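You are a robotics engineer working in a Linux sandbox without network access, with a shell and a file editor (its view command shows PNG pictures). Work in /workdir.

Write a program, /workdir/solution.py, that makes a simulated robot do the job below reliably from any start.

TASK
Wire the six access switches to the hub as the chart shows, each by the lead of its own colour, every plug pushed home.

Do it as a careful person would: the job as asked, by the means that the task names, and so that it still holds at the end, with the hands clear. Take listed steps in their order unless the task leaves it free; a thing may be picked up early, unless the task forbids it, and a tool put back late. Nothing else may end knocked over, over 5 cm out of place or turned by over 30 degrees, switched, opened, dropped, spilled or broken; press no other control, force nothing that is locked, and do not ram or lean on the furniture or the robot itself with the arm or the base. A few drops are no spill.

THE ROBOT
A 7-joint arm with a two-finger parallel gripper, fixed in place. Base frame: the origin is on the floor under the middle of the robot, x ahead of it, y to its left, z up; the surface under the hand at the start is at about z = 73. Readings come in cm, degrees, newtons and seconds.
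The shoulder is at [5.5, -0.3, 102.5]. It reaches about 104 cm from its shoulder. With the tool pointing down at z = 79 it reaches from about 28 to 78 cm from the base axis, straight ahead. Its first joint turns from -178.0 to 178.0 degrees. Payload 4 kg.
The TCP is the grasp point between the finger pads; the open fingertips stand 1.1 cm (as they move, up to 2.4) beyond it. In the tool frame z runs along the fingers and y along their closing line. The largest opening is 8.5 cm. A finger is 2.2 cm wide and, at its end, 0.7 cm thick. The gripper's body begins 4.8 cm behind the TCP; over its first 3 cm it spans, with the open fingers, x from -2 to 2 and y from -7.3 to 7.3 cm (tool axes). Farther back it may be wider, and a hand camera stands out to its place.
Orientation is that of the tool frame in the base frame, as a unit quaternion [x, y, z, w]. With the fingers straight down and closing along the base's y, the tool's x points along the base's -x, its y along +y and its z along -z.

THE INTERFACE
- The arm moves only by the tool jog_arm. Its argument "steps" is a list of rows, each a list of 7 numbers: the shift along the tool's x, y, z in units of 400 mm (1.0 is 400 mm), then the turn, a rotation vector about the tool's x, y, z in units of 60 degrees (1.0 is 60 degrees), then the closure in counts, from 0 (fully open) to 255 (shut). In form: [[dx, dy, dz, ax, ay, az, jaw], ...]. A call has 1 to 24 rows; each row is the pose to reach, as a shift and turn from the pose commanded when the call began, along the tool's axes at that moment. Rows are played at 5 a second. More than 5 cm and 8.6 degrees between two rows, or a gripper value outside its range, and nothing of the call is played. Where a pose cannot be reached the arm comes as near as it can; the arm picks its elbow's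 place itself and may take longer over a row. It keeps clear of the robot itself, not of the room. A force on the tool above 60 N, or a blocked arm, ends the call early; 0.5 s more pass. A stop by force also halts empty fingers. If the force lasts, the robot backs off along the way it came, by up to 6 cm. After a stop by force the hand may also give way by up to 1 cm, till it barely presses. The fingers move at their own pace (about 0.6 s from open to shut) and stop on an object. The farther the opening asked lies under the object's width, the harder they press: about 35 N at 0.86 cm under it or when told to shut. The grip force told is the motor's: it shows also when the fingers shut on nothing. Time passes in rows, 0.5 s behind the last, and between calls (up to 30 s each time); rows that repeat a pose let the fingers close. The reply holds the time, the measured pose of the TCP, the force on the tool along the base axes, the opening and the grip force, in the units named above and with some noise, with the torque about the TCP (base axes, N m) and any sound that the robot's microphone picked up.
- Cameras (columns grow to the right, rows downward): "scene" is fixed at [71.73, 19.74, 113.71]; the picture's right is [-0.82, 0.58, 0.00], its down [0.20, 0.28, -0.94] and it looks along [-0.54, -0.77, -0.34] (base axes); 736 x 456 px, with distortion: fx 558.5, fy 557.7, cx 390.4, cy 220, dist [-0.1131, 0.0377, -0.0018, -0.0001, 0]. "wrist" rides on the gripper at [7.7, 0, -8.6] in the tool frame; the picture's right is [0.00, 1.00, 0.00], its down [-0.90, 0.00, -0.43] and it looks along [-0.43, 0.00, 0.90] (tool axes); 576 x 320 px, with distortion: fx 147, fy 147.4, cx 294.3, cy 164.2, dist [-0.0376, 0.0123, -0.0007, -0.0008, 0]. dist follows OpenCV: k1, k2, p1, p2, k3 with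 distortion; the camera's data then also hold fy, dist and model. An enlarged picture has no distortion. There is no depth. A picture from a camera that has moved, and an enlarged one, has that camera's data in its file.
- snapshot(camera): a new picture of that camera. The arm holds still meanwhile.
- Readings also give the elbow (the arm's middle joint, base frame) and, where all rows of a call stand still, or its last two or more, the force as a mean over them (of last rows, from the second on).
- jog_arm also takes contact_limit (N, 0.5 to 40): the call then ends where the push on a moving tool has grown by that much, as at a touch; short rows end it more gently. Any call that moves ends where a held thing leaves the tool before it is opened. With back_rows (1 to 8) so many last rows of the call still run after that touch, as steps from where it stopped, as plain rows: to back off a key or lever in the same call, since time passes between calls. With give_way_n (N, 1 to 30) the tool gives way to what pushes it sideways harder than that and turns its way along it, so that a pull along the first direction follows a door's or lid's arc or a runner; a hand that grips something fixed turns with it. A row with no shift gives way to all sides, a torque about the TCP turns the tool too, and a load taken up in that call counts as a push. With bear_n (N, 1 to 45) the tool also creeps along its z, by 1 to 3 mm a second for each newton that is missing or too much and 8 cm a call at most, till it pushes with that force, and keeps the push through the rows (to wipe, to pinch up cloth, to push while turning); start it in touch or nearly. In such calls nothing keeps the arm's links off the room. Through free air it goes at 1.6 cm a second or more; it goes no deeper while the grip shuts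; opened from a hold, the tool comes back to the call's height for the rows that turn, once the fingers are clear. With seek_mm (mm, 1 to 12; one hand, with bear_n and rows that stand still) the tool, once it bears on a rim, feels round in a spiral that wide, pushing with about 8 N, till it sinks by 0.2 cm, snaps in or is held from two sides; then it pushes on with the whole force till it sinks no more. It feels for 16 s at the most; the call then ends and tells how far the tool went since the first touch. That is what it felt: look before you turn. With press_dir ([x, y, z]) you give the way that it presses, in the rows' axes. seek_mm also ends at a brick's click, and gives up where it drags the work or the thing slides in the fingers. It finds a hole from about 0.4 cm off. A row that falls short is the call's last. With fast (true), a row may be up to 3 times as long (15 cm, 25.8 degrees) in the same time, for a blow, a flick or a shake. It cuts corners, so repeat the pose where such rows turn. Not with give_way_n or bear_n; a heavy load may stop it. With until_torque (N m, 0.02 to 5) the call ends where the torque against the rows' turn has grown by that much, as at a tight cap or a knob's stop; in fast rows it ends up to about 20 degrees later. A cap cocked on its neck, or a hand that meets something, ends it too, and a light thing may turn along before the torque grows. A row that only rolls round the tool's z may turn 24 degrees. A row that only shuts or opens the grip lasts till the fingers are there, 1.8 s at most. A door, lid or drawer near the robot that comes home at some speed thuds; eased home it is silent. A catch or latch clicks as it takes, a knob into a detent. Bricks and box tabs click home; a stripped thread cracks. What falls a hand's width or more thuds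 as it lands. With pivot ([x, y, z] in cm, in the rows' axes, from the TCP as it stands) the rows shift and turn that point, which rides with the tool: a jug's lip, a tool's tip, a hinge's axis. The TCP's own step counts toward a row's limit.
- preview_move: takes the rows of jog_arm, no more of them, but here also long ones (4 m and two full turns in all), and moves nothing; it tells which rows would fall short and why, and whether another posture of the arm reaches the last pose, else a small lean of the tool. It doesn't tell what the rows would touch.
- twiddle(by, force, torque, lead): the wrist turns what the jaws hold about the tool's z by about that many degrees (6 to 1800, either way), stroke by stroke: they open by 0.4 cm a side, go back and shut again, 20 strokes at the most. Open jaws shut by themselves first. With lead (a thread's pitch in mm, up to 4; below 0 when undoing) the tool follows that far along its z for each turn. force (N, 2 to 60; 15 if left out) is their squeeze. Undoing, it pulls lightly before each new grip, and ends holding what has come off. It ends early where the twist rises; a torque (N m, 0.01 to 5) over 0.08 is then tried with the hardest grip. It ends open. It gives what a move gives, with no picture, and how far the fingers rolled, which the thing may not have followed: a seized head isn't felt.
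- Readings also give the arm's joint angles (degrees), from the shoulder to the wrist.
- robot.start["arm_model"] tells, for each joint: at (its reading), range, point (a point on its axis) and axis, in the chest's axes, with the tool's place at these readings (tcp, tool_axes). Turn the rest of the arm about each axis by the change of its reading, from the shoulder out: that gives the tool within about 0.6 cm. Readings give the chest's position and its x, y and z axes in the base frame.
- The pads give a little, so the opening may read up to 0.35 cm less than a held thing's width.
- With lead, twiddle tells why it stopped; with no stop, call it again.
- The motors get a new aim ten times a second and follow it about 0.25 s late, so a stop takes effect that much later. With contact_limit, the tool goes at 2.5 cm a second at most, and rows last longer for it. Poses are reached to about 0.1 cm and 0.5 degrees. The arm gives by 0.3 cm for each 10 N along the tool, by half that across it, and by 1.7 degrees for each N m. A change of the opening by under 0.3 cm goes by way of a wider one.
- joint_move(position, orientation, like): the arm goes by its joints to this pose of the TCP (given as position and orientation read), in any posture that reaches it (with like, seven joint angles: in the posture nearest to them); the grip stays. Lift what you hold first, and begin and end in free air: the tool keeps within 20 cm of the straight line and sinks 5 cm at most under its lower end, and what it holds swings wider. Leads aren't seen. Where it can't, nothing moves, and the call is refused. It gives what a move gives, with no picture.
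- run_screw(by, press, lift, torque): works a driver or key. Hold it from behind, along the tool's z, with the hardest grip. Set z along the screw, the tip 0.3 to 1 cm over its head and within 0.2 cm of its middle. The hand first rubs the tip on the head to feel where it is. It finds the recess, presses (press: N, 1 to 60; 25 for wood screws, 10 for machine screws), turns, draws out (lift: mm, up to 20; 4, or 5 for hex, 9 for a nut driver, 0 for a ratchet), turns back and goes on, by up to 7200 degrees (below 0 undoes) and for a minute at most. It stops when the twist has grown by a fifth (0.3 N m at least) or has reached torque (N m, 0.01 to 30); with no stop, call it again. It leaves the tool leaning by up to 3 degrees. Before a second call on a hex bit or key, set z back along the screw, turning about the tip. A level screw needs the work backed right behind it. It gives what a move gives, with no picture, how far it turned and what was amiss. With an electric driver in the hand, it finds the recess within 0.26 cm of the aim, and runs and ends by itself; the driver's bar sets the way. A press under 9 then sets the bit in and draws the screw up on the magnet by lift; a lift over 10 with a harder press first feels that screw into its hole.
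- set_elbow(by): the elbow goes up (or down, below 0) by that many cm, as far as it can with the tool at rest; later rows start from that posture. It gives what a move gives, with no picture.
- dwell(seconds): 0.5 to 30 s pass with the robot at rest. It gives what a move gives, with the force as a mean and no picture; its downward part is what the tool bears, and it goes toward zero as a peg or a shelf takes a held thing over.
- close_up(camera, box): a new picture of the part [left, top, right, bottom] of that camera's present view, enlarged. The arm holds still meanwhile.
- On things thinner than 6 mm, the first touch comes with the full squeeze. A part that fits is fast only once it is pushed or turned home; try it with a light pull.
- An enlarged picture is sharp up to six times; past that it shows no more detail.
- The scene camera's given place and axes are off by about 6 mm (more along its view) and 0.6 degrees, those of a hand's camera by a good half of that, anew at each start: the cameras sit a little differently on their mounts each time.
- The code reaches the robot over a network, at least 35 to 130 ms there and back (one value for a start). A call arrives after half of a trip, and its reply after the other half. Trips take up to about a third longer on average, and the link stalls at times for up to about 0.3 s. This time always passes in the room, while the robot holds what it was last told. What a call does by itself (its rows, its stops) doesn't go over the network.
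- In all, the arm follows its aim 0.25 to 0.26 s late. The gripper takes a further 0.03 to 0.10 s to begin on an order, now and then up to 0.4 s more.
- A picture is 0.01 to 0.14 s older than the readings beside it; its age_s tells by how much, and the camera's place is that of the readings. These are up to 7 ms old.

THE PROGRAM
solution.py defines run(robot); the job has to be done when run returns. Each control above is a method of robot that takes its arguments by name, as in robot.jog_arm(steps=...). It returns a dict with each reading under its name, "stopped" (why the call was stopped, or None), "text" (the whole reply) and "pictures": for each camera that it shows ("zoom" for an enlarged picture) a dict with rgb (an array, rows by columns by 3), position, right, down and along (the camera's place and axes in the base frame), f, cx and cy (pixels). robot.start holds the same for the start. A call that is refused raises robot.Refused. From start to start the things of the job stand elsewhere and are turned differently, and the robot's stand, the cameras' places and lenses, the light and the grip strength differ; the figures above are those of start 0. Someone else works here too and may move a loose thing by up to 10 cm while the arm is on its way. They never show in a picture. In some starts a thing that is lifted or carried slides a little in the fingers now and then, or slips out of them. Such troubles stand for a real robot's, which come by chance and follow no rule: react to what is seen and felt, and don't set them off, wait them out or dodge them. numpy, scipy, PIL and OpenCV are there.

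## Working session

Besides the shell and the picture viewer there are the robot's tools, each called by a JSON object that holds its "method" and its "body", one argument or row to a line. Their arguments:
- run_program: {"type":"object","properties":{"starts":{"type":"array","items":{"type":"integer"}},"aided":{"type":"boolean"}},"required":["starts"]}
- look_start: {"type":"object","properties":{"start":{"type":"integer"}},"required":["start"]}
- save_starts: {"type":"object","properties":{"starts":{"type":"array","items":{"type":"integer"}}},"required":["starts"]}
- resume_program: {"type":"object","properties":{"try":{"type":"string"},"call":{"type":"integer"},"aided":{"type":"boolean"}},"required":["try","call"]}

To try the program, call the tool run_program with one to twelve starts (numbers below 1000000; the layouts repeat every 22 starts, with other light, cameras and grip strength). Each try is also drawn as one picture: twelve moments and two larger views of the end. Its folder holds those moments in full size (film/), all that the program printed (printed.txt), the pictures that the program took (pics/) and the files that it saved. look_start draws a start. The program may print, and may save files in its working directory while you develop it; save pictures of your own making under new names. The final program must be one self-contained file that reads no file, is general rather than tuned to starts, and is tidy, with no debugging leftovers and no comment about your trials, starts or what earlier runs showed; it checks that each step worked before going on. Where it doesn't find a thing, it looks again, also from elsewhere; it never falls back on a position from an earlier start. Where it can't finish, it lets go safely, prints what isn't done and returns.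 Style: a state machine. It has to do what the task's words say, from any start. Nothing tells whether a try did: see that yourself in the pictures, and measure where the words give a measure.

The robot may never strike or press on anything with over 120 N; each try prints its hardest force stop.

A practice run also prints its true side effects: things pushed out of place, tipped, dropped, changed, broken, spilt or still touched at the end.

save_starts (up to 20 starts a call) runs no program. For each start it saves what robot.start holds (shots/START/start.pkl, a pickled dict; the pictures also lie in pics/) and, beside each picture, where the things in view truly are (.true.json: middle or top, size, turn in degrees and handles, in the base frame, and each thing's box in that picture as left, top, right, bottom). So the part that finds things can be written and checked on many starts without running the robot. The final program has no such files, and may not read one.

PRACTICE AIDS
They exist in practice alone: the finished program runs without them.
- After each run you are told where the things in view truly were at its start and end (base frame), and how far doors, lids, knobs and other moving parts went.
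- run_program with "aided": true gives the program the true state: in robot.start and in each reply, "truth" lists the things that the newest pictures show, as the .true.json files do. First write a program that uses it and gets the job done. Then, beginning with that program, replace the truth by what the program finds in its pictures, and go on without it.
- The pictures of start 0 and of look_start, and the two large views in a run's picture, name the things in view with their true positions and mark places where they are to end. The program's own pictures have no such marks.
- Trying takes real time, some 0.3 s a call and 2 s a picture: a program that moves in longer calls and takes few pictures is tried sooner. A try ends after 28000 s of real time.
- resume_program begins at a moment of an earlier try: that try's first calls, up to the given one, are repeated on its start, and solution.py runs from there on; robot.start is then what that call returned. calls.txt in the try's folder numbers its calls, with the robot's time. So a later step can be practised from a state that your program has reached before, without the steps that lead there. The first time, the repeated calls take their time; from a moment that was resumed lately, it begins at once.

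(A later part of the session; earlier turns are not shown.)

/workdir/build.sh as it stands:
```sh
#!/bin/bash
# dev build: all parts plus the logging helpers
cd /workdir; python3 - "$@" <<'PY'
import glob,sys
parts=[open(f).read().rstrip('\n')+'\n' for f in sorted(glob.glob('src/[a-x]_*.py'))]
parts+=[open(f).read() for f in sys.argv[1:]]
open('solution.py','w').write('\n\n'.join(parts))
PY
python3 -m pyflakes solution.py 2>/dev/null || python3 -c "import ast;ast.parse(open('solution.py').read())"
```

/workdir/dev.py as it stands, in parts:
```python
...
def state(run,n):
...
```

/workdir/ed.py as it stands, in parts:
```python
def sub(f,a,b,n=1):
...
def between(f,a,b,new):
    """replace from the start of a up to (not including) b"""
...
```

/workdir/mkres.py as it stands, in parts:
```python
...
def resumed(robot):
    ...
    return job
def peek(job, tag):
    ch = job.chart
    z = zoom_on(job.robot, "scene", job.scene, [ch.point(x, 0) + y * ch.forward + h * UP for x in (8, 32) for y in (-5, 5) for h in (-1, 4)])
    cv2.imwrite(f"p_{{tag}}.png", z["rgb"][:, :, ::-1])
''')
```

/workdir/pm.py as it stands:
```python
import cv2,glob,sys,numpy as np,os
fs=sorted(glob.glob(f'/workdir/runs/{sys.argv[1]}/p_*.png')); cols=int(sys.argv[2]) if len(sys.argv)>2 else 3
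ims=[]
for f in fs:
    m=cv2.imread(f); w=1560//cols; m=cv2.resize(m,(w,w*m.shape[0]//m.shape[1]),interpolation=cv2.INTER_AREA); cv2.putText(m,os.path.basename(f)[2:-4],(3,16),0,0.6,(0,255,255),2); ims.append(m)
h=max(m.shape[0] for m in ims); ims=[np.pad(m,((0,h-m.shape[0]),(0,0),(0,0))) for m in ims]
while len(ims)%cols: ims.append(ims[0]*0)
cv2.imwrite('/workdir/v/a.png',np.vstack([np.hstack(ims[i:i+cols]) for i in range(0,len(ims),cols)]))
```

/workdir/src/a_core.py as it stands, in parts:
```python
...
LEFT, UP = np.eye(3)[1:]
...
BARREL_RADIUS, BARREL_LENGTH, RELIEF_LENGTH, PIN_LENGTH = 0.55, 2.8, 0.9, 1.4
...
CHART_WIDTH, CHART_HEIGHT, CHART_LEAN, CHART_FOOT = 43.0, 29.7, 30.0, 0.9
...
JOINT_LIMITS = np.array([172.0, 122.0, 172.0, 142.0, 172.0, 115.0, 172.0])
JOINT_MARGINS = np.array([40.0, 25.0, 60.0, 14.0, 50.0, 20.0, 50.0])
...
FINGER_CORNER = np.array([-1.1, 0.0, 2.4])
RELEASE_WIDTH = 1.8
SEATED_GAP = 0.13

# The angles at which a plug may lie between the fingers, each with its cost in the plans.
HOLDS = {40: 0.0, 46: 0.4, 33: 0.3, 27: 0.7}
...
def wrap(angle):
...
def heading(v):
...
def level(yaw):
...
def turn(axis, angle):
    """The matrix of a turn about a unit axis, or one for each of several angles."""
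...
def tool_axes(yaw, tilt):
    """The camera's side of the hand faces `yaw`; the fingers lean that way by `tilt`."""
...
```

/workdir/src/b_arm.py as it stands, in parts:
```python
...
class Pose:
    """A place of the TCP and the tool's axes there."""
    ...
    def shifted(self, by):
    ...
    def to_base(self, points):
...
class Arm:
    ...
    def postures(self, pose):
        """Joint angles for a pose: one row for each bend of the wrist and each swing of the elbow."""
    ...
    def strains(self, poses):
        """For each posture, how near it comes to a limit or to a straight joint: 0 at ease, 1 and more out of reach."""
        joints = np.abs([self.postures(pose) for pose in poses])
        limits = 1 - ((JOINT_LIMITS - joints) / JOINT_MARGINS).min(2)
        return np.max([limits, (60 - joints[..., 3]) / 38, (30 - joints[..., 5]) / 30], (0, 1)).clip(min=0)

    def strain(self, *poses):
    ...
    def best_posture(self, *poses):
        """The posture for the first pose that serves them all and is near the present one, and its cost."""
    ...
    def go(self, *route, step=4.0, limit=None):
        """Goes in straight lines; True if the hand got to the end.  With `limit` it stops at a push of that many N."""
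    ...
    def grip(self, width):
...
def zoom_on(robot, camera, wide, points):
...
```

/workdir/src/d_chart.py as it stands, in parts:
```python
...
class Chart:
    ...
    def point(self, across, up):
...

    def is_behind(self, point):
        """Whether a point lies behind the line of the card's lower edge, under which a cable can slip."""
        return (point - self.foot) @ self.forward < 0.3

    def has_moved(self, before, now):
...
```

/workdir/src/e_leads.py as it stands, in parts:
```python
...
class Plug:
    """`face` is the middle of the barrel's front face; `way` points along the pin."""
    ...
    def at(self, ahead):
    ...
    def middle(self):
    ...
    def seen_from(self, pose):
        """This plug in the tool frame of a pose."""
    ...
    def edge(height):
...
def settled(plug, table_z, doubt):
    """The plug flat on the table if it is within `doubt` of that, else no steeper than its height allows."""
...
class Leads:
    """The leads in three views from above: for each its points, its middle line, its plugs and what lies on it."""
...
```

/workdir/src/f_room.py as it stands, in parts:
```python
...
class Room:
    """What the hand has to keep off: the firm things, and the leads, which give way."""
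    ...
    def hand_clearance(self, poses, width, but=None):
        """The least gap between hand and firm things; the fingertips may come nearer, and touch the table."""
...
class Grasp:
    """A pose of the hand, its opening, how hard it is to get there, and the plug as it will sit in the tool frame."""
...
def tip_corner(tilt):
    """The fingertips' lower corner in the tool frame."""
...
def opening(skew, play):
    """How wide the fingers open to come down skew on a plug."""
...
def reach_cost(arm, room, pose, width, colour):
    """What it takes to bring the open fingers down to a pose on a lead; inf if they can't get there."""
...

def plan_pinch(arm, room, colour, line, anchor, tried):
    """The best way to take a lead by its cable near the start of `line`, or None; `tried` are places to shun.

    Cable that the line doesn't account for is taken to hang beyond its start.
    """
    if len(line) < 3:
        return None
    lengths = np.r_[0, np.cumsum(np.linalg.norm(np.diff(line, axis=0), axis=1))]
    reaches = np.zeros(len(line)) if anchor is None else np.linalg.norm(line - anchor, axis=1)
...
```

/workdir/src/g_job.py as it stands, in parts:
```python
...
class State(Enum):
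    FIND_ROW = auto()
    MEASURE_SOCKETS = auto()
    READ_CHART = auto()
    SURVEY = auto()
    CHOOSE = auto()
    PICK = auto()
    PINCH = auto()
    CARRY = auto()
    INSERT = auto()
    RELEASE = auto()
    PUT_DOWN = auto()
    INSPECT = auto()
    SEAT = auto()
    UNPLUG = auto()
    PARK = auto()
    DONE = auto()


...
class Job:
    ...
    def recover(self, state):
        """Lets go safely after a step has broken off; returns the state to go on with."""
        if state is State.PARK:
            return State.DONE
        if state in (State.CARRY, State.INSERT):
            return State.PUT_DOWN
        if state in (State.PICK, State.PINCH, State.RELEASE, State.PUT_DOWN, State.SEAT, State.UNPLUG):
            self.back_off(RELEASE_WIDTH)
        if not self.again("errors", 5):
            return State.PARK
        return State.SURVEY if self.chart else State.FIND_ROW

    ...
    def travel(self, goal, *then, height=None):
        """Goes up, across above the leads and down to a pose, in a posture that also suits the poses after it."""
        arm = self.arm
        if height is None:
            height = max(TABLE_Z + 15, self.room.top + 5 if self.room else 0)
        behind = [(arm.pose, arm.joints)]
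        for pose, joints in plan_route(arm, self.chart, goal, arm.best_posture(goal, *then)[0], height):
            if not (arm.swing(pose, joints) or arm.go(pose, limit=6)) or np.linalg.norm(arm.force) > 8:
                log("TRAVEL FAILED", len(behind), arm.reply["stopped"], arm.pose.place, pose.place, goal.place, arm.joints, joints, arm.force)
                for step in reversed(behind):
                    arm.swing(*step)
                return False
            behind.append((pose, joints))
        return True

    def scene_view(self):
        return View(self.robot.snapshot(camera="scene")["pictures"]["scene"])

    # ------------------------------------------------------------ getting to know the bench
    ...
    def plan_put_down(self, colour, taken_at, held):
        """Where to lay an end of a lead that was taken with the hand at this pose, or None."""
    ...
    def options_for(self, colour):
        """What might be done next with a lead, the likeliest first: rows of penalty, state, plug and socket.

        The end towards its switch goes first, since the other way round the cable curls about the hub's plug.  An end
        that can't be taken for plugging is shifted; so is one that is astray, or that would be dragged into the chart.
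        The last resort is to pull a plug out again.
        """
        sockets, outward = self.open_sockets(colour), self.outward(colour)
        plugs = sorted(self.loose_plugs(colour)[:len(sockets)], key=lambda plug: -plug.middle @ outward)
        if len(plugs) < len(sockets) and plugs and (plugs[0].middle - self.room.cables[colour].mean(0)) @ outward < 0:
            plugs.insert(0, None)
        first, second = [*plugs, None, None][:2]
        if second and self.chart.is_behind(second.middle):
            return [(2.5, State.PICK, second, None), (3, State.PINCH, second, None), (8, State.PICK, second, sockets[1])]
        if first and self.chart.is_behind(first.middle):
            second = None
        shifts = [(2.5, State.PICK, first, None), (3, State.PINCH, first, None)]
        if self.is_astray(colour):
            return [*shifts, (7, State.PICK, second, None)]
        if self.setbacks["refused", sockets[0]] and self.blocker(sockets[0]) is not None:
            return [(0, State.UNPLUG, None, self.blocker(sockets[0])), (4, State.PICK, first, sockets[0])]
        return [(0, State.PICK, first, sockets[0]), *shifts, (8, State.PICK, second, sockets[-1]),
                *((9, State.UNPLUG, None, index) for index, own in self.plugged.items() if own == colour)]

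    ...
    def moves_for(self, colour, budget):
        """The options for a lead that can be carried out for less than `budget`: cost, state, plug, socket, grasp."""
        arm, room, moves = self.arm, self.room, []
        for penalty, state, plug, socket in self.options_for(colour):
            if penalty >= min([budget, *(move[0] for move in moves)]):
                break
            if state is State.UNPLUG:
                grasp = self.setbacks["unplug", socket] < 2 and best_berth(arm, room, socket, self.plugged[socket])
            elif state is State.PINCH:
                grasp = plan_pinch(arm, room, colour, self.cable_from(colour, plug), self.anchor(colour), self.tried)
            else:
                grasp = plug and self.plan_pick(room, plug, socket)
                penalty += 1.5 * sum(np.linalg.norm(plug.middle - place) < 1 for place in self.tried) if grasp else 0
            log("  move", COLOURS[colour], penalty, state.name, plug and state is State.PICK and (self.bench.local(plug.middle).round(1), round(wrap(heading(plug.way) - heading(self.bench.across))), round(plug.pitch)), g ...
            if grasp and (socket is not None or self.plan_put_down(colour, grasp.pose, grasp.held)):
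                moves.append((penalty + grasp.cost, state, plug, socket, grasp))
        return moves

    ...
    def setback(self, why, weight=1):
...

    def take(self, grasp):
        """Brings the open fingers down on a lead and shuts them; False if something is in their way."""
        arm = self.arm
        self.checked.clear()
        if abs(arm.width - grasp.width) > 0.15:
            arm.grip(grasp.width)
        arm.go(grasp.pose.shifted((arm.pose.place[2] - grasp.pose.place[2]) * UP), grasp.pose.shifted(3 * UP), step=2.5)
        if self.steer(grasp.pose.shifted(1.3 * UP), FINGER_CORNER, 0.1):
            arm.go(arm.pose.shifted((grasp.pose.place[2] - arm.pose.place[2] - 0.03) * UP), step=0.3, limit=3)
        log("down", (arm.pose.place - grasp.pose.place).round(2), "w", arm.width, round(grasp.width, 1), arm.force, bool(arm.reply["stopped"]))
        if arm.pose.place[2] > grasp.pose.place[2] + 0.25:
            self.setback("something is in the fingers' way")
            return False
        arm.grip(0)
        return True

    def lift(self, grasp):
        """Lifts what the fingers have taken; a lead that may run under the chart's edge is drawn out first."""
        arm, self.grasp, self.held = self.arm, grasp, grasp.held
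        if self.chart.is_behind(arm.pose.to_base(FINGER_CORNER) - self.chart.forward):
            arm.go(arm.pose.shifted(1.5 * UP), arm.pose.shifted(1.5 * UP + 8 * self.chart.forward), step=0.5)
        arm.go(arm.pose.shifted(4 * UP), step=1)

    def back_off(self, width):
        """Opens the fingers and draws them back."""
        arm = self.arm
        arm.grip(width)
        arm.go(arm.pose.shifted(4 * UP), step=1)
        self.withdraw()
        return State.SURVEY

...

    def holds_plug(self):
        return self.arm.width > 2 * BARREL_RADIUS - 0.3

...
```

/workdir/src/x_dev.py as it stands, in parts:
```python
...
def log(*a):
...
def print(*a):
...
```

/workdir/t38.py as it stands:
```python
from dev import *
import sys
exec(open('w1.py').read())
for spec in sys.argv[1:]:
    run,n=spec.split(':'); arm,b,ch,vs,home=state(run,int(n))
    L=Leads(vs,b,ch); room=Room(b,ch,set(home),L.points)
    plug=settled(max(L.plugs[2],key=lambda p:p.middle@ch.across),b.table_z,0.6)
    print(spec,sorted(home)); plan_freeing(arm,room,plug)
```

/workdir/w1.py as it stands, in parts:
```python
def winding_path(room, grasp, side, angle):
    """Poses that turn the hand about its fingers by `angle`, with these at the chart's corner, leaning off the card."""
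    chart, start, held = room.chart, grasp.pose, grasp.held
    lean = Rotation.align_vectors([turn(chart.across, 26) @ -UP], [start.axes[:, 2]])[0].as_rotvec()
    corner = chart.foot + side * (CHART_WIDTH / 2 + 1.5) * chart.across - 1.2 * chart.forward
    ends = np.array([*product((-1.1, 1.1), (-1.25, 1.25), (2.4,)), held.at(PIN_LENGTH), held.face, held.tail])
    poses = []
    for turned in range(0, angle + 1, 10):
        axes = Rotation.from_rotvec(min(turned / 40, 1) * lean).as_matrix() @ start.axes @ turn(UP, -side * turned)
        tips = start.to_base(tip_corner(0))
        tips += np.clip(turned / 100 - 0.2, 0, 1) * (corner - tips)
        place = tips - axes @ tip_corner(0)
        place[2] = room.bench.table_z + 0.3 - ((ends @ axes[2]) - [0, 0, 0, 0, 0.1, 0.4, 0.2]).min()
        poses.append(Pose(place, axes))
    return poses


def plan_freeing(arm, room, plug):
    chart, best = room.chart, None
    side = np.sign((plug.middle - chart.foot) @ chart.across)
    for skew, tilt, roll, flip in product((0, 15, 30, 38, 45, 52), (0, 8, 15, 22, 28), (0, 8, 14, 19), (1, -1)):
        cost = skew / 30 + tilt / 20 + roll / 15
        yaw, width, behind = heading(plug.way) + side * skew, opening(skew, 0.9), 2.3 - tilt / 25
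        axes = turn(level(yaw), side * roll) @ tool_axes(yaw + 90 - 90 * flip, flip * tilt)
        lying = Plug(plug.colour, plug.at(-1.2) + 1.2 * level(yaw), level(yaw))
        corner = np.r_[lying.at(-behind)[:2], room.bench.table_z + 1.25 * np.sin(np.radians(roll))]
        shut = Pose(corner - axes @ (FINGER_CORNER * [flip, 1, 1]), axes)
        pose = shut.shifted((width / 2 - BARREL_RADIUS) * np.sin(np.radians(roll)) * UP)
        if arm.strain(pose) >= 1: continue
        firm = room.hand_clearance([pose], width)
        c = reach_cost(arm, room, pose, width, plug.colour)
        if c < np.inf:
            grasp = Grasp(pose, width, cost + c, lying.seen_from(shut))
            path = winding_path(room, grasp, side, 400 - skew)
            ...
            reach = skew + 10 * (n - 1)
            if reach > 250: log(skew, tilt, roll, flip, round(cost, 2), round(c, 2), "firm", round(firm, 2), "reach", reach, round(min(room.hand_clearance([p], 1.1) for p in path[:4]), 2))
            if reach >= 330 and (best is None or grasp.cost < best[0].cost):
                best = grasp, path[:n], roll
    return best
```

```bash
cd /workdir && python3 - <<'E'
from ed import *
sub('src/b_arm.py','''        joints = np.abs([self.postures(pose) for pose in poses])
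        limits = 1 - ((JOINT_LIMITS - joints) / JOINT_MARGINS).min(2)
''','''        joints = np.abs(np.unwrap([self.postures(pose) for pose in poses], period=360, axis=0))
        limits = 1 - ((JOINT_LIMITS - joints) / JOINT_MARGINS).min(2)
''')
sub('w1.py','(0, 8, 15, 22, 28), (0, 8, 14, 19), (1, -1))','(0, 8, 15, 22, 28, 34), (0, 8, 14, 19), (1,))')
sub('w1.py','reach > 250','reach > 300')
E
python3 -c "import numpy; print(numpy.__version__)"; cat ed.py | head -20; python3 t38.py 023_start128:13 023_start24:15
```

```text
2.3.5
def sub(f,a,b,n=1):
    f='/workdir/src/'+f; s=open(f).read(); assert s.count(a)>=1,(f,a)
    if n==1: assert s.count(a)==1,(f,a,s.count(a))
    open(f,'w').write(s.replace(a,b))
def between(f,a,b,new):
    """replace from the start of a up to (not including) b"""
    f='/workdir/src/'+f; s=open(f).read(); assert s.count(a)==1,(f,a,s.count(a)); i=s.index(a); j=s.index(b,i+1) if b else len(s)
    open(f,'w').write(s[:i]+new+s[j:])
023_start128:13 [0, 1, 2, 4, 5, 6, 7, 9, 10, 11]
0 8 8 1 0.93 1.07 firm 1.0 reach 350 1.23
0 8 8 -1 0.93 1.07 firm 1.0 reach 380 1.23
0 8 14 -1 1.33 0.26 firm 1.15 reach 380 1.34
0 15 8 1 1.28 0.47 firm 1.04 reach 350 0.97
0 15 8 -1 1.28 0.47 firm 1.04 reach 370 0.97
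0 15 14 -1 1.68 0.06 firm 1.19 reach 380 1.24
0 22 14 1 2.03 0.49 firm 0.32 reach 360 0.35
0 22 14 -1 2.03 0.49 firm 0.32 reach 370 0.35
0 22 19 -1 2.37 0.04 firm 0.76 reach 380 0.82
15 0 14 1 1.43 1.57 firm 1.15 reach 255 1.27
15 0 14 -1 1.43 1.57 firm 1.15 reach 255 1.27
15 0 19 1 1.77 0.75 firm 1.29 reach 255 1.34
15 0 19 -1 1.77 0.75 firm 1.29 reach 255 1.34
15 8 8 1 1.43 1.03 firm 1.04 reach 355 0.76
15 8 8 -1 1.43 1.03 firm 1.04 reach 355 0.76
15 8 14 1 1.83 0.36 firm 1.22 reach 255 1.23
15 8 14 -1 1.83 0.36 firm 1.22 reach 255 1.23
15 8 19 1 2.17 0.11 firm 1.36 reach 255 1.41
15 8 19 -1 2.17 0.11 firm 1.36 reach 255 1.41
15 15 8 1 1.78 0.74 firm 0.35 reach 355 0.37
15 15 8 -1 1.78 0.74 firm 0.35 reach 355 0.37
15 15 14 1 2.18 0.04 firm 1.04 reach 255 0.81
15 15 14 -1 2.18 0.04 firm 1.04 reach 255 0.81
15 15 19 1 2.52 0.0 firm 1.4 reach 255 1.33
15 15 19 -1 2.52 0.0 firm 1.4 reach 255 1.33
15 22 19 1 2.87 0.04 firm 0.76 reach 255 0.87
15 22 19 -1 2.87 0.04 firm 0.76 reach 375 0.87
30 15 19 1 3.02 0.02 firm 1.33 reach 360 1.4
30 15 19 -1 3.02 0.02 firm 1.33 reach 360 1.4
30 22 19 1 3.37 0.0 firm 0.88 reach 360 1.18
30 22 19 -1 3.37 0.0 firm 0.88 reach 360 1.18
30 28 19 1 3.67 0.28 firm 0.52 reach 360 0.86
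30 28 19 -1 3.67 0.28 firm 0.52 reach 360 0.86
38 8 14 1 2.6 0.93 firm 0.89 reach 258 1.16
38 8 14 -1 2.6 0.93 firm 0.89 reach 258 1.16
38 8 19 1 2.93 0.68 firm 1.58 reach 358 1.41
38 8 19 -1 2.93 0.68 firm 1.58 reach 358 1.41
38 15 14 1 2.95 0.44 firm 0.49 reach 358 0.81
38 15 14 -1 2.95 0.44 firm 0.49 reach 358 0.81
38 15 19 1 3.28 0.07 firm 1.24 reach 368 1.4
38 15 19 -1 3.28 0.07 firm 1.24 reach 368 1.4
38 22 19 1 3.63 0.0 firm 0.89 reach 368 1.34
38 22 19 -1 3.63 0.0 firm 0.89 reach 368 1.34
38 28 19 1 3.93 0.2 firm 0.6 reach 378 1.2
38 28 19 -1 3.93 0.2 firm 0.6 reach 378 1.2
45 8 14 1 2.83 1.41 firm 0.71 reach 355 1.16
45 8 14 -1 2.83 1.41 firm 0.71 reach 355 1.16
45 8 19 1 3.17 1.14 firm 1.34 reach 365 1.41
45 8 19 -1 3.17 1.14 firm 1.34 reach 365 1.41
45 15 14 1 3.18 0.64 firm 0.38 reach 365 1.01
45 15 14 -1 3.18 0.64 firm 0.38 reach 365 1.01
45 15 19 1 3.52 0.17 firm 1.06 reach 375 1.39
45 15 19 -1 3.52 0.17 firm 1.06 reach 375 1.39
45 22 19 1 3.87 0.01 firm 0.79 reach 385 1.33
45 22 19 -1 3.87 0.01 firm 0.79 reach 385 1.33
45 28 19 1 4.17 0.25 firm 0.55 reach 385 1.38
45 28 19 -1 4.17 0.25 firm 0.55 reach 385 1.38
52 8 14 1 3.07 2.38 firm 0.4 reach 362 1.27
52 8 14 -1 3.07 2.38 firm 0.4 reach 362 1.27
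52 8 19 1 3.4 1.97 firm 0.93 reach 372 1.41
52 8 19 -1 3.4 1.97 firm 0.93 reach 372 1.41
52 15 19 1 3.75 0.45 firm 0.72 reach 382 1.42
52 15 19 -1 3.75 0.45 firm 0.72 reach 382 1.42
52 22 19 1 4.1 0.29 firm 0.52 reach 392 1.35
52 22 19 -1 4.1 0.29 firm 0.52 reach 392 1.35
52 28 19 1 4.4 0.46 firm 0.34 reach 392 1.38
52 28 19 -1 4.4 0.46 firm 0.34 reach 392 1.38
023_start24:15 [0, 1, 2, 4, 5, 6, 7, 9, 10, 11]Traceback (most recent call last):
  File "<stdin>", line 2, in <module>
  File "/workdir/ed.py", line 2, in sub
    f='/workdir/src/'+f; s=open(f).read(); assert s.count(a)>=1,(f,a)
                           ~~~~^^^
FileNotFoundError: [Errno 2] No such file or directory: '/workdir/src/src/b_arm.py'
```

```bash
cd /workdir && python3 - <<'E'
from ed import *
sub('b_arm.py','''        joints = np.abs([self.postures(pose) for pose in poses])
''','''        joints = np.abs(np.unwrap([self.postures(pose) for pose in poses], period=360, axis=0))
''')
sub('../w1.py','(0, 8, 15, 22, 28), (0, 8, 14, 19), (1, -1))','(0, 8, 15, 22, 28, 34), (0, 8, 14, 19), (1,))')
sub('../w1.py','reach > 250','reach > 300')
sub('../w1.py','"reach", reach,','"reach", reach, arm.best_posture(pose, *path[:n])[0].round(),')
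E
python3 t38.py 023_start128:13 023_start24:15
```

```text
023_start128:13 [0, 1, 2, 4, 5, 6, 7, 9, 10, 11]
30 15 19 1 3.02 0.02 firm 1.33 reach 360 [ -27.   69.   43.   59.  112.  -53. -170.] 1.4
30 22 19 1 3.37 0.0 firm 0.88 reach 360 [ -27.   65.   34.   69.  114.  -37. -165.] 1.18
30 28 19 1 3.67 0.28 firm 0.52 reach 360 [ -29.   61.   23.   76.  116.  -22. -160.] 0.86
38 8 19 1 2.93 0.68 firm 1.58 reach 358 [ -32.   77.   52.   42.  108.  -72. -170.] 1.41
38 15 14 1 2.95 0.44 firm 0.49 reach 358 [ -28.   71.   43.   53.  119.  -56. -169.] 0.81
38 15 19 1 3.28 0.07 firm 1.24 reach 368 [ -37.   66.   22.   56.  133.  -48. -170.] 1.4
38 22 19 1 3.63 0.0 firm 0.89 reach 368 [ -39.   62.   11.   67.  138.  -31. -168.] 1.34
38 28 19 1 3.93 0.2 firm 0.6 reach 378 [ -43.   59.   -0.   74.  148.  -16. -172.] 1.2
38 34 19 1 4.23 0.47 firm 0.33 reach 378 [ -42.   59.   -0.   81.  116.   -6. -140.] 0.93
45 8 14 1 2.83 1.41 firm 0.71 reach 355 [ -33.   78.   51.   34.  114.  -75. -170.] 1.16
45 8 19 1 3.17 1.14 firm 1.34 reach 365 [ -39.   75.   31.   36.  128.  -69. -169.] 1.41
45 15 14 1 3.18 0.64 firm 0.38 reach 365 [ -36.   68.   22.   50.  140.  -52. -169.] 1.01
45 15 19 1 3.52 0.17 firm 1.06 reach 375 [ -42.   67.   11.   52.  144.  -50. -168.] 1.39
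45 22 19 1 3.87 0.01 firm 0.79 reach 385 [ -46.   62.   -0.   64.  151.  -33. -168.] 1.33
45 28 19 1 4.17 0.25 firm 0.55 reach 385 [ -45.   60.   -0.   72.  141.  -21. -158.] 1.38
45 34 19 1 4.47 0.48 firm 0.32 reach 395 [ -50.   60.  -12.   79.  149.   -7. -160.] 1.26
52 8 14 1 3.07 2.38 firm 0.4 reach 362 [ -39.   77.   31.   28.  134.  -73. -169.] 1.27
52 8 19 1 3.4 1.97 firm 0.93 reach 372 [ -45.   76.   10.   28.  149.  -71. -170.] 1.41
52 15 19 1 3.75 0.45 firm 0.72 reach 382 [ -47.   68.   -0.   47.  156.  -53. -167.] 1.42
52 22 19 1 4.1 0.29 firm 0.52 reach 392 [ -52.   64.  -11.   60.  164.  -36. -168.] 1.35
52 28 19 1 4.4 0.46 firm 0.34 reach 392 [ -52.   62.  -11.   69.  157.  -24. -162.] 1.38
023_start24:15 [0, 1, 2, 4, 5, 6, 7, 9, 10, 11]
```

```bash
cd /workdir && cat > t40.py <<'E'
from dev import *
exec(open('w1.py').read())
arm,b,ch,vs,home=state('023_start24',15)
L=Leads(vs,b,ch); room=Room(b,ch,set(home),L.points)
print([( ((p.face-ch.foot)@np.array([ch.across,ch.forward]).T).round(1), round(wrap(heading(p.way)-heading(ch.across))),round(p.pitch),p.middle[2]-b.table_z,p.score) for p in L.plugs[2]])
plug=settled(max(L.plugs[2],key=lambda p:p.middle@ch.across),b.table_z,0.6); side=1; flip=-1
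for roll in (0,8,14):
  for tilt in (22,28,34,40):
    row=[]
    for skew in (15,30,38,45,52):
        yaw, width, behind = heading(plug.way) + side * skew, opening(skew, 0.9), 2.3 - tilt / 25
        axes = turn(level(yaw), side * roll) @ tool_axes(yaw + 90 - 90 * flip, flip * tilt)
        lying = Plug(plug.colour, plug.at(-1.2) + 1.2 * level(yaw), level(yaw))
        corner = np.r_[lying.at(-behind)[:2], room.bench.table_z + 1.25 * np.sin(np.radians(roll))]
        shut = Pose(corner - axes @ (FINGER_CORNER * [flip, 1, 1]), axes)
        pose = shut.shifted((width / 2 - BARREL_RADIUS) * np.sin(np.radians(roll)) * UP)
        row.append('%.2f %.2f %4.1f |'%(arm.strain(pose),arm.strain(pose.shifted(8*UP)),room.hand_clearance([pose],width)))
    print(roll,tilt,*row)
E
python3 t40.py
```

```text
[(array([-15.9,   7. ]), -167, 4, np.float64(0.5024872077297715), np.float64(0.9999999999999999)), (array([32., -3.]), 11, 1, np.float64(0.5532737339777043), np.float64(0.9999999999999999))]
0 22 1.58 1.58  0.8 | 1.58 1.58  0.8 | 1.58 1.58  0.8 | 1.58 1.58  0.8 | 1.58 1.58  0.8 |
0 28 1.58 1.58  0.8 | 0.98 1.10  0.8 | 0.88 0.98  0.8 | 0.85 0.94  0.8 | 0.86 0.96  0.8 |
0 34 0.90 0.96  0.8 | 0.56 0.61  0.8 | 0.48 0.52  0.8 | 0.46 0.50  0.8 | 0.47 0.51  0.8 |
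0 40 0.60 0.61  0.7 | 0.29 0.30  0.6 | 0.22 0.23  0.4 | 0.19 0.20  0.6 | 0.21 0.21  0.8 |
8 22 1.58 1.58  1.1 | 1.58 1.58  1.2 | 1.58 1.58  1.2 | 1.58 1.58  1.2 | 1.58 1.58  1.3 |
8 28 0.86 0.96  1.1 | 0.75 0.84  1.2 | 0.78 0.87  1.2 | 0.85 0.95  1.2 | 0.99 1.11  1.3 |
8 34 0.55 0.59  1.1 | 0.41 0.45  1.2 | 0.42 0.46  1.2 | 0.46 0.50  1.2 | 0.54 0.59  1.3 |
8 40 0.33 0.34  1.1 | 0.17 0.18  1.1 | 0.16 0.17  1.2 | 0.19 0.20  1.2 | 0.26 0.27  1.3 |
14 22 0.99 1.14  1.3 | 1.17 1.48  1.4 | 1.58 1.58  1.5 | 1.58 1.58  1.5 | 1.58 1.58  1.6 |
14 28 0.60 0.67  1.3 | 0.64 0.70  1.4 | 0.73 0.81  1.5 | 0.88 0.98  1.5 | 1.14 1.31  1.6 |
14 34 0.35 0.39  1.3 | 0.33 0.36  1.4 | 0.38 0.42  1.4 | 0.48 0.52  1.5 | 0.62 0.67  1.6 |
14 40 0.18 0.18  1.3 | 0.10 0.11  1.4 | 0.14 0.14  1.4 | 0.21 0.21  1.5 | 0.32 0.33  1.6 |
```

```bash
cd /workdir && python3 - <<'E'
from ed import *
sub('../w1.py','''        axes = Rotation.from_rotvec(min(turned / 40, 1) * lean)''','''        share = min(turned / 100, 1)
        axes = Rotation.from_rotvec(share * lean)''')
sub('../w1.py','np.clip(turned / 100 - 0.2, 0, 1) * (corner','share * (corner')
sub('../w1.py','(0, 8, 14, 19), (1,))','(0, 8, 14, 19), (-1,))')
sub('../w1.py','for p in path[:4]), 2))','for p in path[:7]), 2), round(min(room.hand_clearance([p], 1.1) for p in path), 2))')
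E
python3 t38.py 023_start128:13 023_start24:15
```

```text
023_start128:13 [0, 1, 2, 4, 5, 6, 7, 9, 10, 11]
30 15 19 -1 3.02 0.02 firm 1.33 reach 360 [ -27.   69.   43.   59.  -68.   53. -170.] 0.68 -0.33
30 22 19 -1 3.37 0.0 firm 0.88 reach 360 [ -27.   65.   34.   69.  -66.   37. -165.] 0.5 -0.33
30 28 19 -1 3.67 0.28 firm 0.52 reach 360 [ -29.   61.   23.   76.  -64.   22. -160.] 0.36 -0.28
38 8 19 -1 2.93 0.68 firm 1.58 reach 358 [ -35.   74.   42.   42.  -63.   68. -171.] 0.86 -0.33
38 15 14 -1 2.95 0.44 firm 0.49 reach 358 [ -28.   71.   43.   53.  -61.   56. -169.] 0.52 -0.33
38 15 19 -1 3.28 0.07 firm 1.24 reach 368 [ -37.   66.   22.   56.  -47.   48. -170.] 0.82 -0.33
38 22 19 -1 3.63 0.0 firm 0.89 reach 368 [ -39.   62.   11.   67.  -42.   31. -168.] 0.72 -0.33
38 28 19 -1 3.93 0.2 firm 0.6 reach 378 [ -43.   59.   -0.   74.  -32.   16. -172.] 0.59 -0.28
38 34 19 -1 4.23 0.47 firm 0.33 reach 378 [ -42.   59.   -0.   81.  -64.    6. -140.] 0.51 -0.27
45 8 14 -1 2.83 1.41 firm 0.71 reach 355 [ -35.   76.   41.   34.  -56.   72. -171.] 0.76 -0.32
45 8 19 -1 3.17 1.14 firm 1.34 reach 365 [ -39.   75.   31.   36.  -52.   69. -169.] 0.87 -0.32
45 15 14 -1 3.18 0.64 firm 0.38 reach 365 [ -36.   68.   22.   50.  -40.   52. -169.] 0.72 -0.32
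45 15 19 -1 3.52 0.17 firm 1.06 reach 375 [ -42.   67.   11.   52.  -36.   50. -168.] 0.84 -0.32
45 22 19 -1 3.87 0.01 firm 0.79 reach 385 [ -46.   62.   -0.   64.  -29.   33. -168.] 0.8 -0.32
45 28 19 -1 4.17 0.25 firm 0.55 reach 385 [ -45.   60.   -0.   72.  -39.   21. -158.] 0.78 -0.29
45 34 19 -1 4.47 0.48 firm 0.32 reach 395 [ -50.   60.  -12.   79.  -31.    7. -160.] 0.75 -0.27
52 8 14 -1 3.07 2.38 firm 0.4 reach 362 [ -39.   77.   31.   28.  -46.   73. -169.] 0.79 -0.33
52 8 19 -1 3.4 1.97 firm 0.93 reach 372 [ -45.   76.   10.   28.  -31.   71. -170.] 0.9 -0.33
52 15 19 -1 3.75 0.45 firm 0.72 reach 382 [ -47.   68.   -0.   47.  -24.   53. -167.] 0.87 -0.33
52 22 19 -1 4.1 0.29 firm 0.52 reach 392 [ -52.   64.  -11.   60.  -16.   36. -168.] 0.82 -0.33
52 28 19 -1 4.4 0.46 firm 0.34 reach 392 [ -52.   62.  -11.   69.  -23.   24. -162.] 0.81 -0.28
023_start24:15 [0, 1, 2, 4, 5, 6, 7, 9, 10, 11]
30 28 19 -1 3.67 0.76 firm 1.56 reach 370 [ -81.   76.   31.   39.  -56.   44. -171.] 1.33 -0.29
30 34 8 -1 3.23 0.41 firm 1.15 reach 360 [ -70.   79.   51.   44.  -66.   40. -172.] 0.96 -0.31
30 34 14 -1 3.63 0.26 firm 1.38 reach 370 [ -76.   74.   31.   48.  -55.   32. -169.] 1.29 -0.27
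30 34 19 -1 3.97 0.18 firm 1.55 reach 370 [ -81.   72.   21.   50.  -54.   29. -165.] 1.36 -0.27
38 28 8 -1 3.2 1.5 firm 1.2 reach 368 [ -78.   80.   41.   30.  -53.   50. -172.] 1.17 -0.33
38 28 14 -1 3.6 1.32 firm 1.46 reach 368 [ -82.   78.   31.   32.  -51.   49. -168.] 1.26 -0.33
38 28 19 -1 3.93 1.22 firm 1.65 reach 378 [ -89.   76.   10.   33.  -36.   45. -170.] 1.33 -0.28
38 34 0 -1 2.97 0.57 firm 0.78 reach 358 [ -69.   80.   51.   42.  -60.   40. -167.] 0.57 -0.33
38 34 8 -1 3.5 0.41 firm 1.19 reach 368 [ -80.   73.   21.   44.  -37.   32. -170.] 1.19 -0.32
38 34 14 -1 3.9 0.35 firm 1.45 reach 378 [ -85.   72.   11.   45.  -35.   31. -167.] 1.29 -0.27
38 34 19 -1 4.23 0.32 firm 1.63 reach 388 [ -91.   72.   -0.   46.  -30.   29. -166.] 1.36 -0.27
45 28 0 -1 2.9 1.78 firm 0.84 reach 365 [ -79.   79.   31.   28.  -35.   49. -171.] 1.14 -0.33
45 28 8 -1 3.43 1.81 firm 1.25 reach 375 [ -86.   78.   10.   28.  -23.   48. -171.] 1.16 -0.34
45 28 14 -1 3.83 1.91 firm 1.53 reach 385 [ -91.   78.   -0.   26.  -19.   49. -170.] 1.26 -0.32
45 34 0 -1 3.2 0.49 firm 0.83 reach 365 [ -79.   74.   21.   43.  -30.   33. -167.] 1.07 -0.33
45 34 8 -1 3.73 0.5 firm 1.24 reach 375 [ -85.   73.   10.   43.  -30.   33. -163.] 1.18 -0.31
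45 34 14 -1 4.13 0.53 firm 1.52 reach 385 [ -94.   74.  -10.   42.  -11.   32. -169.] 1.28 -0.27
45 34 19 -1 4.47 0.58 firm 1.63 reach 395 [ -99.   75.  -21.   41.   -5.   33. -170.] 1.36 -0.27
52 28 0 -1 3.13 1.85 firm 0.84 reach 372 [ -84.   78.   10.   27.  -17.   48. -167.] 1.14 -0.34
52 34 0 -1 3.43 0.52 firm 0.83 reach 372 [ -87.   73.   -0.   42.   -8.   31. -167.] 1.13 -0.34
52 34 8 -1 3.97 0.69 firm 1.3 reach 392 [ -96.   75.  -21.   39.    8.   35. -171.] 1.18 -0.32
52 34 14 -1 4.37 0.89 firm 1.63 reach 392 [ -98.   76.  -21.   36.   -3.   38. -164.] 1.28 -0.27
52 34 19 -1 4.7 1.1 firm 1.63 reach 392 [ -99.   78.  -20.   33.  -10.   42. -160.] 1.35 -0.27
```

```bash
cd /workdir && mkdir -p old/v6 && cp src/*.py old/v6/ && python3 - <<'E'
from ed import *
sub('d_chart.py','''    def is_behind(self, point):
        """Whether a point lies behind the line of the card's lower edge, under which a cable can slip."""
        return (point - self.foot) @ self.forward < 0.3
''','''    def side_of(self, point):
        return np.sign((point - self.foot) @ self.across)

    def is_behind(self, point):
        """Whether a point lies behind the line of the card's lower edge."""
        return (point - self.foot) @ self.forward < 0.3

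    def catches(self, points):
        """Whether a cable comes out at the card's side, having slipped in under its lower edge."""
        across, ahead = np.array([self.across, self.forward]) @ (points - self.foot).T
        log("caught", np.sum((np.abs(np.abs(across) - CHART_WIDTH / 2 - 0.8) < 1) & (ahead < -0.2))) if np.any(ahead < 0.3) else None
        return np.sum((np.abs(np.abs(across) - CHART_WIDTH / 2 - 0.8) < 1) & (ahead < -0.2)) > 12
''')
sub('f_room.py','''def plan_pinch(''','''def winding_path(room, grasp):
    """Poses that wind a caught cable round the fingers, while these lean off the chart's card and bear on its corner."""
    chart, start, held = room.chart, grasp.pose, grasp.held
    tips = start.to_base(tip_corner(0))
    side = chart.side_of(tips)
    corner = chart.foot + side * (CHART_WIDTH / 2 + 1.5) * chart.across - 1.2 * chart.forward
    lean = Rotation.align_vectors([turn(chart.across, 26) @ -UP], [start.axes[:, 2]])[0].as_rotvec()
    ends = np.array([*product((-1.1, 1.1), (-1.25, 1.25), (FINGER_CORNER[2],)), held.at(PIN_LENGTH + 0.2), held.tail])
    poses = []
    for angle in np.arange(0, WINDING - side * wrap(heading(start.axes @ held.way) - heading(side * chart.across)), 10):
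        share = min(angle / 100, 1)
        axes = Rotation.from_rotvec(share * lean).as_matrix() @ start.axes @ turn(UP, -side * angle)
        place = tips + share * (corner - tips) - axes @ tip_corner(0)
        poses.append(Pose(np.r_[place[:2], room.bench.table_z + 0.3 - (ends @ axes[2]).min()], axes))
    return poses


def sinking(pose, width):
    """How far a hand that leans sideways has to sink to keep its lower finger on the table as it shuts on a plug."""
    return (width / 2 - BARREL_RADIUS) * abs(pose.axes[2, 1])


def plan_freeing(arm, room, plug):
    """The best grasp of a plug for winding its cable out from under the chart, or None.

    The fingers come skew to it and begin the turn as they shut, for the wrist needs all of its range.
    """
    side, best = room.chart.side_of(plug.middle), None
    for skew, tilt, roll, facing in product((0, 15, 30, 38, 45), (8, 15, 22, 28, 34), (0, 8, 14, 19), (1, -1)):
        yaw, width = heading(plug.way) + side * skew, opening(skew, 0.9)
        axes = turn(level(yaw), side * roll) @ tool_axes(yaw + 90 - 90 * facing, facing * tilt)
        turned = Plug(plug.colour, plug.at(-1.2) + 1.2 * level(yaw), level(yaw))
        corner = np.r_[turned.at(tilt / 25 - 2.3)[:2], room.bench.table_z + 1.25 * abs(axes[2, 1])]
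        shut = Pose(corner - axes @ tip_corner(20 * facing), axes)
        grasp = Grasp(shut.shifted(sinking(shut, width) * UP), width, skew / 30 + tilt / 20 + roll / 10,
                      turned.seen_from(shut))
        if best is None or grasp.cost < best.cost:
            grasp.cost += reach_cost(arm, room, grasp.pose, width, plug.colour)
        if grasp.cost < (best.cost if best else np.inf):
            path = [grasp.pose, *winding_path(room, grasp)]
            grasp.cost += arm.best_posture(*path)[1] / 2
            if arm.strain(*path) < 1 and (best is None or grasp.cost < best.cost):
                best = grasp
                log("  freeing", skew, tilt, roll, facing, round(grasp.cost, 2), arm.best_posture(*path)[0].round())
    return best


def plan_pinch(''')
sub('a_core.py','''SEATED_GAP = 0.13
''','''SEATED_GAP = 0.13
WINDING = 360.0
''')
sub('g_job.py','''    PINCH = auto()
''','''    PINCH = auto()
    FREE = auto()
''')
sub('g_job.py','(State.PICK, State.PINCH, State.RELEASE,','(State.PICK, State.PINCH, State.FREE, State.RELEASE,')
sub('g_job.py','''        if second and self.chart.is_behind(second.middle):
            return [(2.5, State.PICK, second, None), (3, State.PINCH, second, None), (8, State.PICK, second, sockets[1])]
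''','''        if self.chart.catches(self.room.cables[colour]):
            return [(4, State.FREE, plug, None) for plug in plugs
                    if plug and abs((plug.middle - self.chart.foot) @ self.chart.across) > CHART_WIDTH / 2]
        if second and self.chart.is_behind(second.middle):
            return [(2.5, State.PICK, second, None), (3, State.PINCH, second, None), (8, State.PICK, first, sockets[0])]
''')
sub('g_job.py','''            elif state is State.PINCH:
                grasp = plan_pinch(''','''            elif state is State.FREE:
                grasp = self.setbacks["free", colour] < 3 and plan_freeing(arm, room, plug)
            elif state is State.PINCH:
                grasp = plan_pinch(''')
sub('g_job.py','if grasp and (socket is not None or self.plan_put_down(','if grasp and (socket is not None or state is State.FREE or self.plan_put_down(')
sub('g_job.py','''        """Brings the open fingers down on a lead and shuts them; False if something is in their way."""''','''        """Brings the open fingers down on a lead and shuts them, sinking by so much; False if something is in the way."""''')
sub('g_job.py','def take(self, grasp):','def take(self, grasp, sink=0.0):')
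sub('g_job.py','''            return False
        arm.grip(0)
        return True
''','''            return False
        for width in np.linspace(grasp.width, 2 * BARREL_RADIUS + 0.3, int(sink / 0.1) + 1)[1:]:
            arm.grip(width)
            arm.go(arm.pose.shifted(-0.1 * UP))
        arm.grip(0)
        return True
''')
between('g_job.py','    def lift(self, grasp):','    def back_off','''    def lift(self, grasp):
        self.grasp, self.held = grasp, grasp.held
        self.arm.go(self.arm.pose.shifted(4 * UP), step=1)

''')
sub('g_job.py','''    def holds_plug(self):''','''    def free(self):
        """Draws a cable out from under the chart's card.  A plain pull would tow the chart, so the fingers wind it."""
        arm, grasp, path = self.arm, self.grasp, winding_path(self.room, self.grasp)
        self.setbacks["free", self.colour] += 1
        arm.grip(grasp.width)
        if not self.travel(grasp.pose.shifted(8 * UP), grasp.pose, *path) \\
                or not self.take(grasp, sinking(grasp.pose, grasp.width)):
            return self.back_off(grasp.width)
        log("freeing grip", arm.width, arm.joints.round(), arm.force); peek(self, "00")
        wound = [arm.pose]
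        for pose in path:
            if not (self.holds_plug() and arm.go(pose, step=0.5)):
                break
            wound.append(pose)
            log("wind", len(wound), arm.force, (np.array(arm.reply["torque"]) @ arm.pose.axes).round(2), arm.width, arm.joints.round()); len(wound) % 3 == 1 and peek(self, f"{len(wound):02d}")
        if len(wound) <= len(path):
            self.setback("its cable could not be wound out from under the chart")
        for count, pose in enumerate(reversed(wound)):
            arm.go(pose.shifted(count / len(path) * (6 * self.chart.forward + 0.5 * UP)), step=0.5)
            log("unwind", count, arm.force, arm.width, arm.joints.round()); count % 8 == 7 and peek(self, f"u{count:02d}")
        state = self.back_off(3.0)
        peek(self, "z")
        return state

    def holds_plug(self):''')
s=open('/workdir/src/x_dev.py').read()
s+='''
def peek(job, tag):
    ch = job.chart
    z = zoom_on(job.robot, "scene", job.scene, [ch.point(x, 0) + y * ch.forward + h * UP for x in (10, 33) for y in (-5, 6) for h in (-1, 4)])
    cv2.imwrite(f"p_{job.setbacks['free', job.colour]}{tag}.png", z["rgb"][:, :, ::-1])
'''
open('/workdir/src/x_dev.py','w').write(s)
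s=open('/workdir/mkres.py').read()
i=s.index('def peek'); s=s[:i]+"''')\n"
open('/workdir/mkres.py','w').write(s)
E
cat > t38.py <<'E'
from dev import *
import sys
for spec in sys.argv[1:]:
    run,n=spec.split(':'); arm,b,ch,vs,home=state(run,int(n))
    L=Leads(vs,b,ch); room=Room(b,ch,set(home),L.points)
    plug=settled(max(L.plugs[2],key=lambda p:p.middle@ch.across),b.table_z,0.3)
    t=time.time(); print(spec,sorted(home),ch.catches(L.points[2]),plug.middle[2]-b.table_z); g=plan_freeing(arm,room,plug); print(time.time()-t, g and len(winding_path(room,g)))
E
python3 t38.py 024_start18:1 023_start128:13 023_start24:15 023_start24:1
```

```text
caught 56
024_start18:1 [] True 0.5499999999999972
  freeing 30 15 19 1 5.51 [ -27.   69.   43.   59.  112.  -53. -169.]
  freeing 30 15 19 -1 4.84 [ -27.   69.   43.   59.  -68.   53. -169.]
1.785202980041504 34
caught 45
023_start128:13 [0, 1, 2, 4, 5, 6, 7, 9, 10, 11] True 0.5499999999999972
  freeing 30 15 19 1 5.51 [ -27.   69.   43.   59.  112.  -53. -170.]
  freeing 30 15 19 -1 4.84 [ -27.   69.   43.   59.  -68.   53. -170.]
1.6382627487182617 34
caught 90
023_start24:15 [0, 1, 2, 4, 5, 6, 7, 9, 10, 11] True 0.5499999999999972
  freeing 30 28 19 1 6.89 [ -77.   80.   51.   39.  102.  -51. -167.]
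  freeing 30 28 19 -1 6.29 [ -79.   78.   41.   39.  -67.   47. -169.]
  freeing 30 34 8 1 5.89 [ -68.   82.   61.   44.  103.  -44. -170.]
  freeing 30 34 8 -1 5.31 [ -70.   79.   51.   44.  -66.   40. -172.]
  freeing 38 34 0 -1 4.75 [ -68.   82.   61.   42.  -71.   44. -165.]
  freeing 45 34 0 -1 4.5 [ -71.   79.   51.   43.  -68.   42. -154.]
1.407006025314331 31
caught 75
023_start24:1 [] True 0.5499999999999972
  freeing 30 28 14 1 6.63 [ -76.   80.   51.   37.  109.  -51. -170.]
  freeing 30 28 14 -1 6.03 [ -76.   80.   51.   37.  -71.   51. -170.]
  freeing 30 34 8 1 5.65 [ -70.   79.   51.   46.  111.  -40. -167.]
  freeing 30 34 8 -1 5.06 [ -70.   79.   51.   46.  -69.   40. -167.]
  freeing 38 34 0 -1 4.46 [ -69.   79.   51.   43.  -63.   40. -162.]
  freeing 45 34 0 -1 4.34 [ -73.   77.   41.   44.  -59.   38. -152.]
1.3766109943389893 31
```

```bash
cd /workdir && cat > e7.py <<'E'
def run(robot):
    job = resumed(robot)
    job.rank = lambda colour: 0 if colour == 2 else 50
    choose = job.choose
    def limited():
        state = choose()
        return state if state is State.FREE else State.DONE
    job.choose = limited
    job.run(State.SURVEY)
E
python3 mkres.py 024_start18 && ./build.sh res.py e7.py
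```

```text
(no output)
```

{"method": "resume_program", "body": {
  "try": "024_start18",
  "call": 80
}}

```text
start 18: the program ran to its end; ended at 267 s after 134 calls; force stops 0; side effects: none; picture: runs/028_start18/film.png
truly, at the start (base frame, cm): red lead middle [51.0, -10.1, 73.3]; red plug middle [51.9, 13.2, 73.5], turned 161.0 degrees; red plug middle [50.4, -33.4, 73.5], turned 132.0 degrees; yellow lead middle [62.6, -24.9, 73.4]; yellow plug middle [60.6, -1.7, 73.5], turned 6.0 degrees; yellow plug middle [65.0, -47.8, 73.6], turned 178.0 degrees; green lead middle [43.1, -24.2, 73.3]; green plug middle [41.8, -0.9, 73.5], turned 16.0 degrees; green plug middle [44.4, -47.5, 73.5], turned 165.0 degrees; blue lead middle [57.0, -29.8, 73.3]; blue plug middle [52.4, -7.2, 73.5], turned 135.0 degrees; blue plug middle [59.4, -52.5, 73.5], turned -9.0 degrees; orange lead middle [47.5, -14.5, 73.3]; orange plug middle [47.8, 8.9, 73.5], turned 38.0 degrees; orange plug middle [47.2, -37.8, 73.5], turned 173.0 degrees; purple lead middle [58.5, -21.4, 73.4]
truly, at the end (base frame, cm): red lead middle [51.0, -10.1, 73.3]; red plug middle [51.9, 13.2, 73.5], turned 161.0 degrees; red plug middle [50.4, -33.4, 73.5], turned 132.0 degrees; yellow lead middle [62.8, -24.9, 73.4]; yellow plug middle [60.6, -1.8, 73.6], turned 5.0 degrees; yellow plug middle [67.4, -47.6, 73.6], turned -165.0 degrees; green lead middle [43.1, -24.2, 73.3]; green plug middle [41.8, -0.9, 73.5], turned 16.0 degrees; green plug middle [44.4, -47.5, 73.5], turned 165.0 degrees; blue lead middle [57.0, -29.8, 73.3]; blue plug middle [52.4, -7.2, 73.5], turned 135.0 degrees; blue plug middle [59.4, -52.5, 73.5], turned -9.0 degrees; orange lead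 middle [47.5, -14.5, 73.3]; orange plug middle [47.8, 8.9, 73.5], turned 38.0 degrees; orange plug middle [47.2, -37.8, 73.5], turned 173.0 degrees; purple lead middle [58.5, -21.4, 73.4]
yellow lead: its cable could not be wound out from under the chart
yellow lead: its cable could not be wound out from under the chart
```

```bash
cd /workdir && cut -c1-190 runs/028_start18/log.txt | tail -n +5 | head -70; python3 pm.py 028_start18 3
```

```text
STATE SURVEY t=84.2 real=76
chart match 880 887 883
survey 1
STATE CHOOSE t=93.7 real=96
  rank yellow 0 set()
caught 56
  freeing 30 15 19 1 5.67 [ -27.   70.   43.   59.  112.  -53. -169.]
  freeing 30 15 19 -1 5.13 [ -27.   70.   43.   59.  -68.   53. -169.]
  move yellow 4 FREE False (3.4, 5.13, -3.1)
  rank red 50 set()
  rank orange 50 set()
  rank green 50 set()
  rank blue 50 {5}
  rank purple 50 set()
chosen FREE yellow [26.1 29.2  3.2] to None cost 5.13 tilt 24
STATE FREE t=93.7 real=98
down [-0.    0.04 -0.03] w 3.42 3.4 [-0.8  0.4 -0.5] False
freeing grip 0.0 [ -22.   73.   58.   60.  -82.   62. -166.] [-0.16  0.41  5.15]
PRINT yellow lead: its cable could not be wound out from under the chart
unwind 0 [-1.29  1.33  6.51] 0.0 [ -22.   73.   58.   60.  -82.   62. -166.]
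SNAGGED [0. 0. 0.] [25.928 29.312 18.509] [-0.3  0.7  0.1] None
SNAGGED [-2.331  0.664  5.489] [25.409 26.852 24.219] [0.  1.1 0.2] None
STATE SURVEY t=158.2 real=161
chart match 875 887 942
survey 2
STATE CHOOSE t=185.4 real=194
  rank yellow 0 set()
caught 42
  freeing 30 8 19 1 6.46 [ -33.   78.   52.   37.  108.  -73. -172.]
  freeing 30 8 19 -1 5.92 [ -33.   78.   52.   37.  -72.   73. -172.]
  freeing 30 15 19 1 5.72 [ -33.   69.   32.   52.  123.  -54. -167.]
  freeing 30 15 19 -1 5.17 [ -33.   69.   32.   52.  -57.   54. -167.]
  move yellow 4 FREE False (3.4, 5.17, -3.1)
  rank red 50 set()
  rank orange 50 set()
  rank green 50 set()
  rank blue 50 {5}
  rank purple 50 set()
chosen FREE yellow [26.2 30.4  3.2] to None cost 5.17 tilt 24
STATE FREE t=185.4 real=196
down [-0.05 -0.03 -0.13] w 3.5 3.4 [ 1.   1.  -0.8] False
freeing grip 0.01 [ -31.   70.   40.   54.  -64.   57. -164.] [-0.79  0.46  4.44]
PRINT yellow lead: its cable could not be wound out from under the chart
unwind 0 [-1.43  0.08  4.34] 0.01 [ -31.   70.   40.   54.  -64.   56. -164.]
SNAGGED [0. 0. 0.] [26.058 30.282 23.609] [ 1.   0.8 -0.8] None
STATE SURVEY t=240.0 real=246
chart match 881 887 945
survey 3
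STATE CHOOSE t=266.2 real=278
  rank yellow 0 set()
caught 7
  move yellow 2.5 PICK (array([25.4, 32.3,  0.5]), 10, 0) (2.9, 3.6, -2.3)
  move yellow 3 PINCH False None
  rank red 50 set()
  rank orange 50 set()
  rank green 50 set()
  rank blue 50 {5}
  rank purple 50 set()
chosen PICK yellow [25.1 31.9  2.7] to None cost 3.6 tilt 13
```

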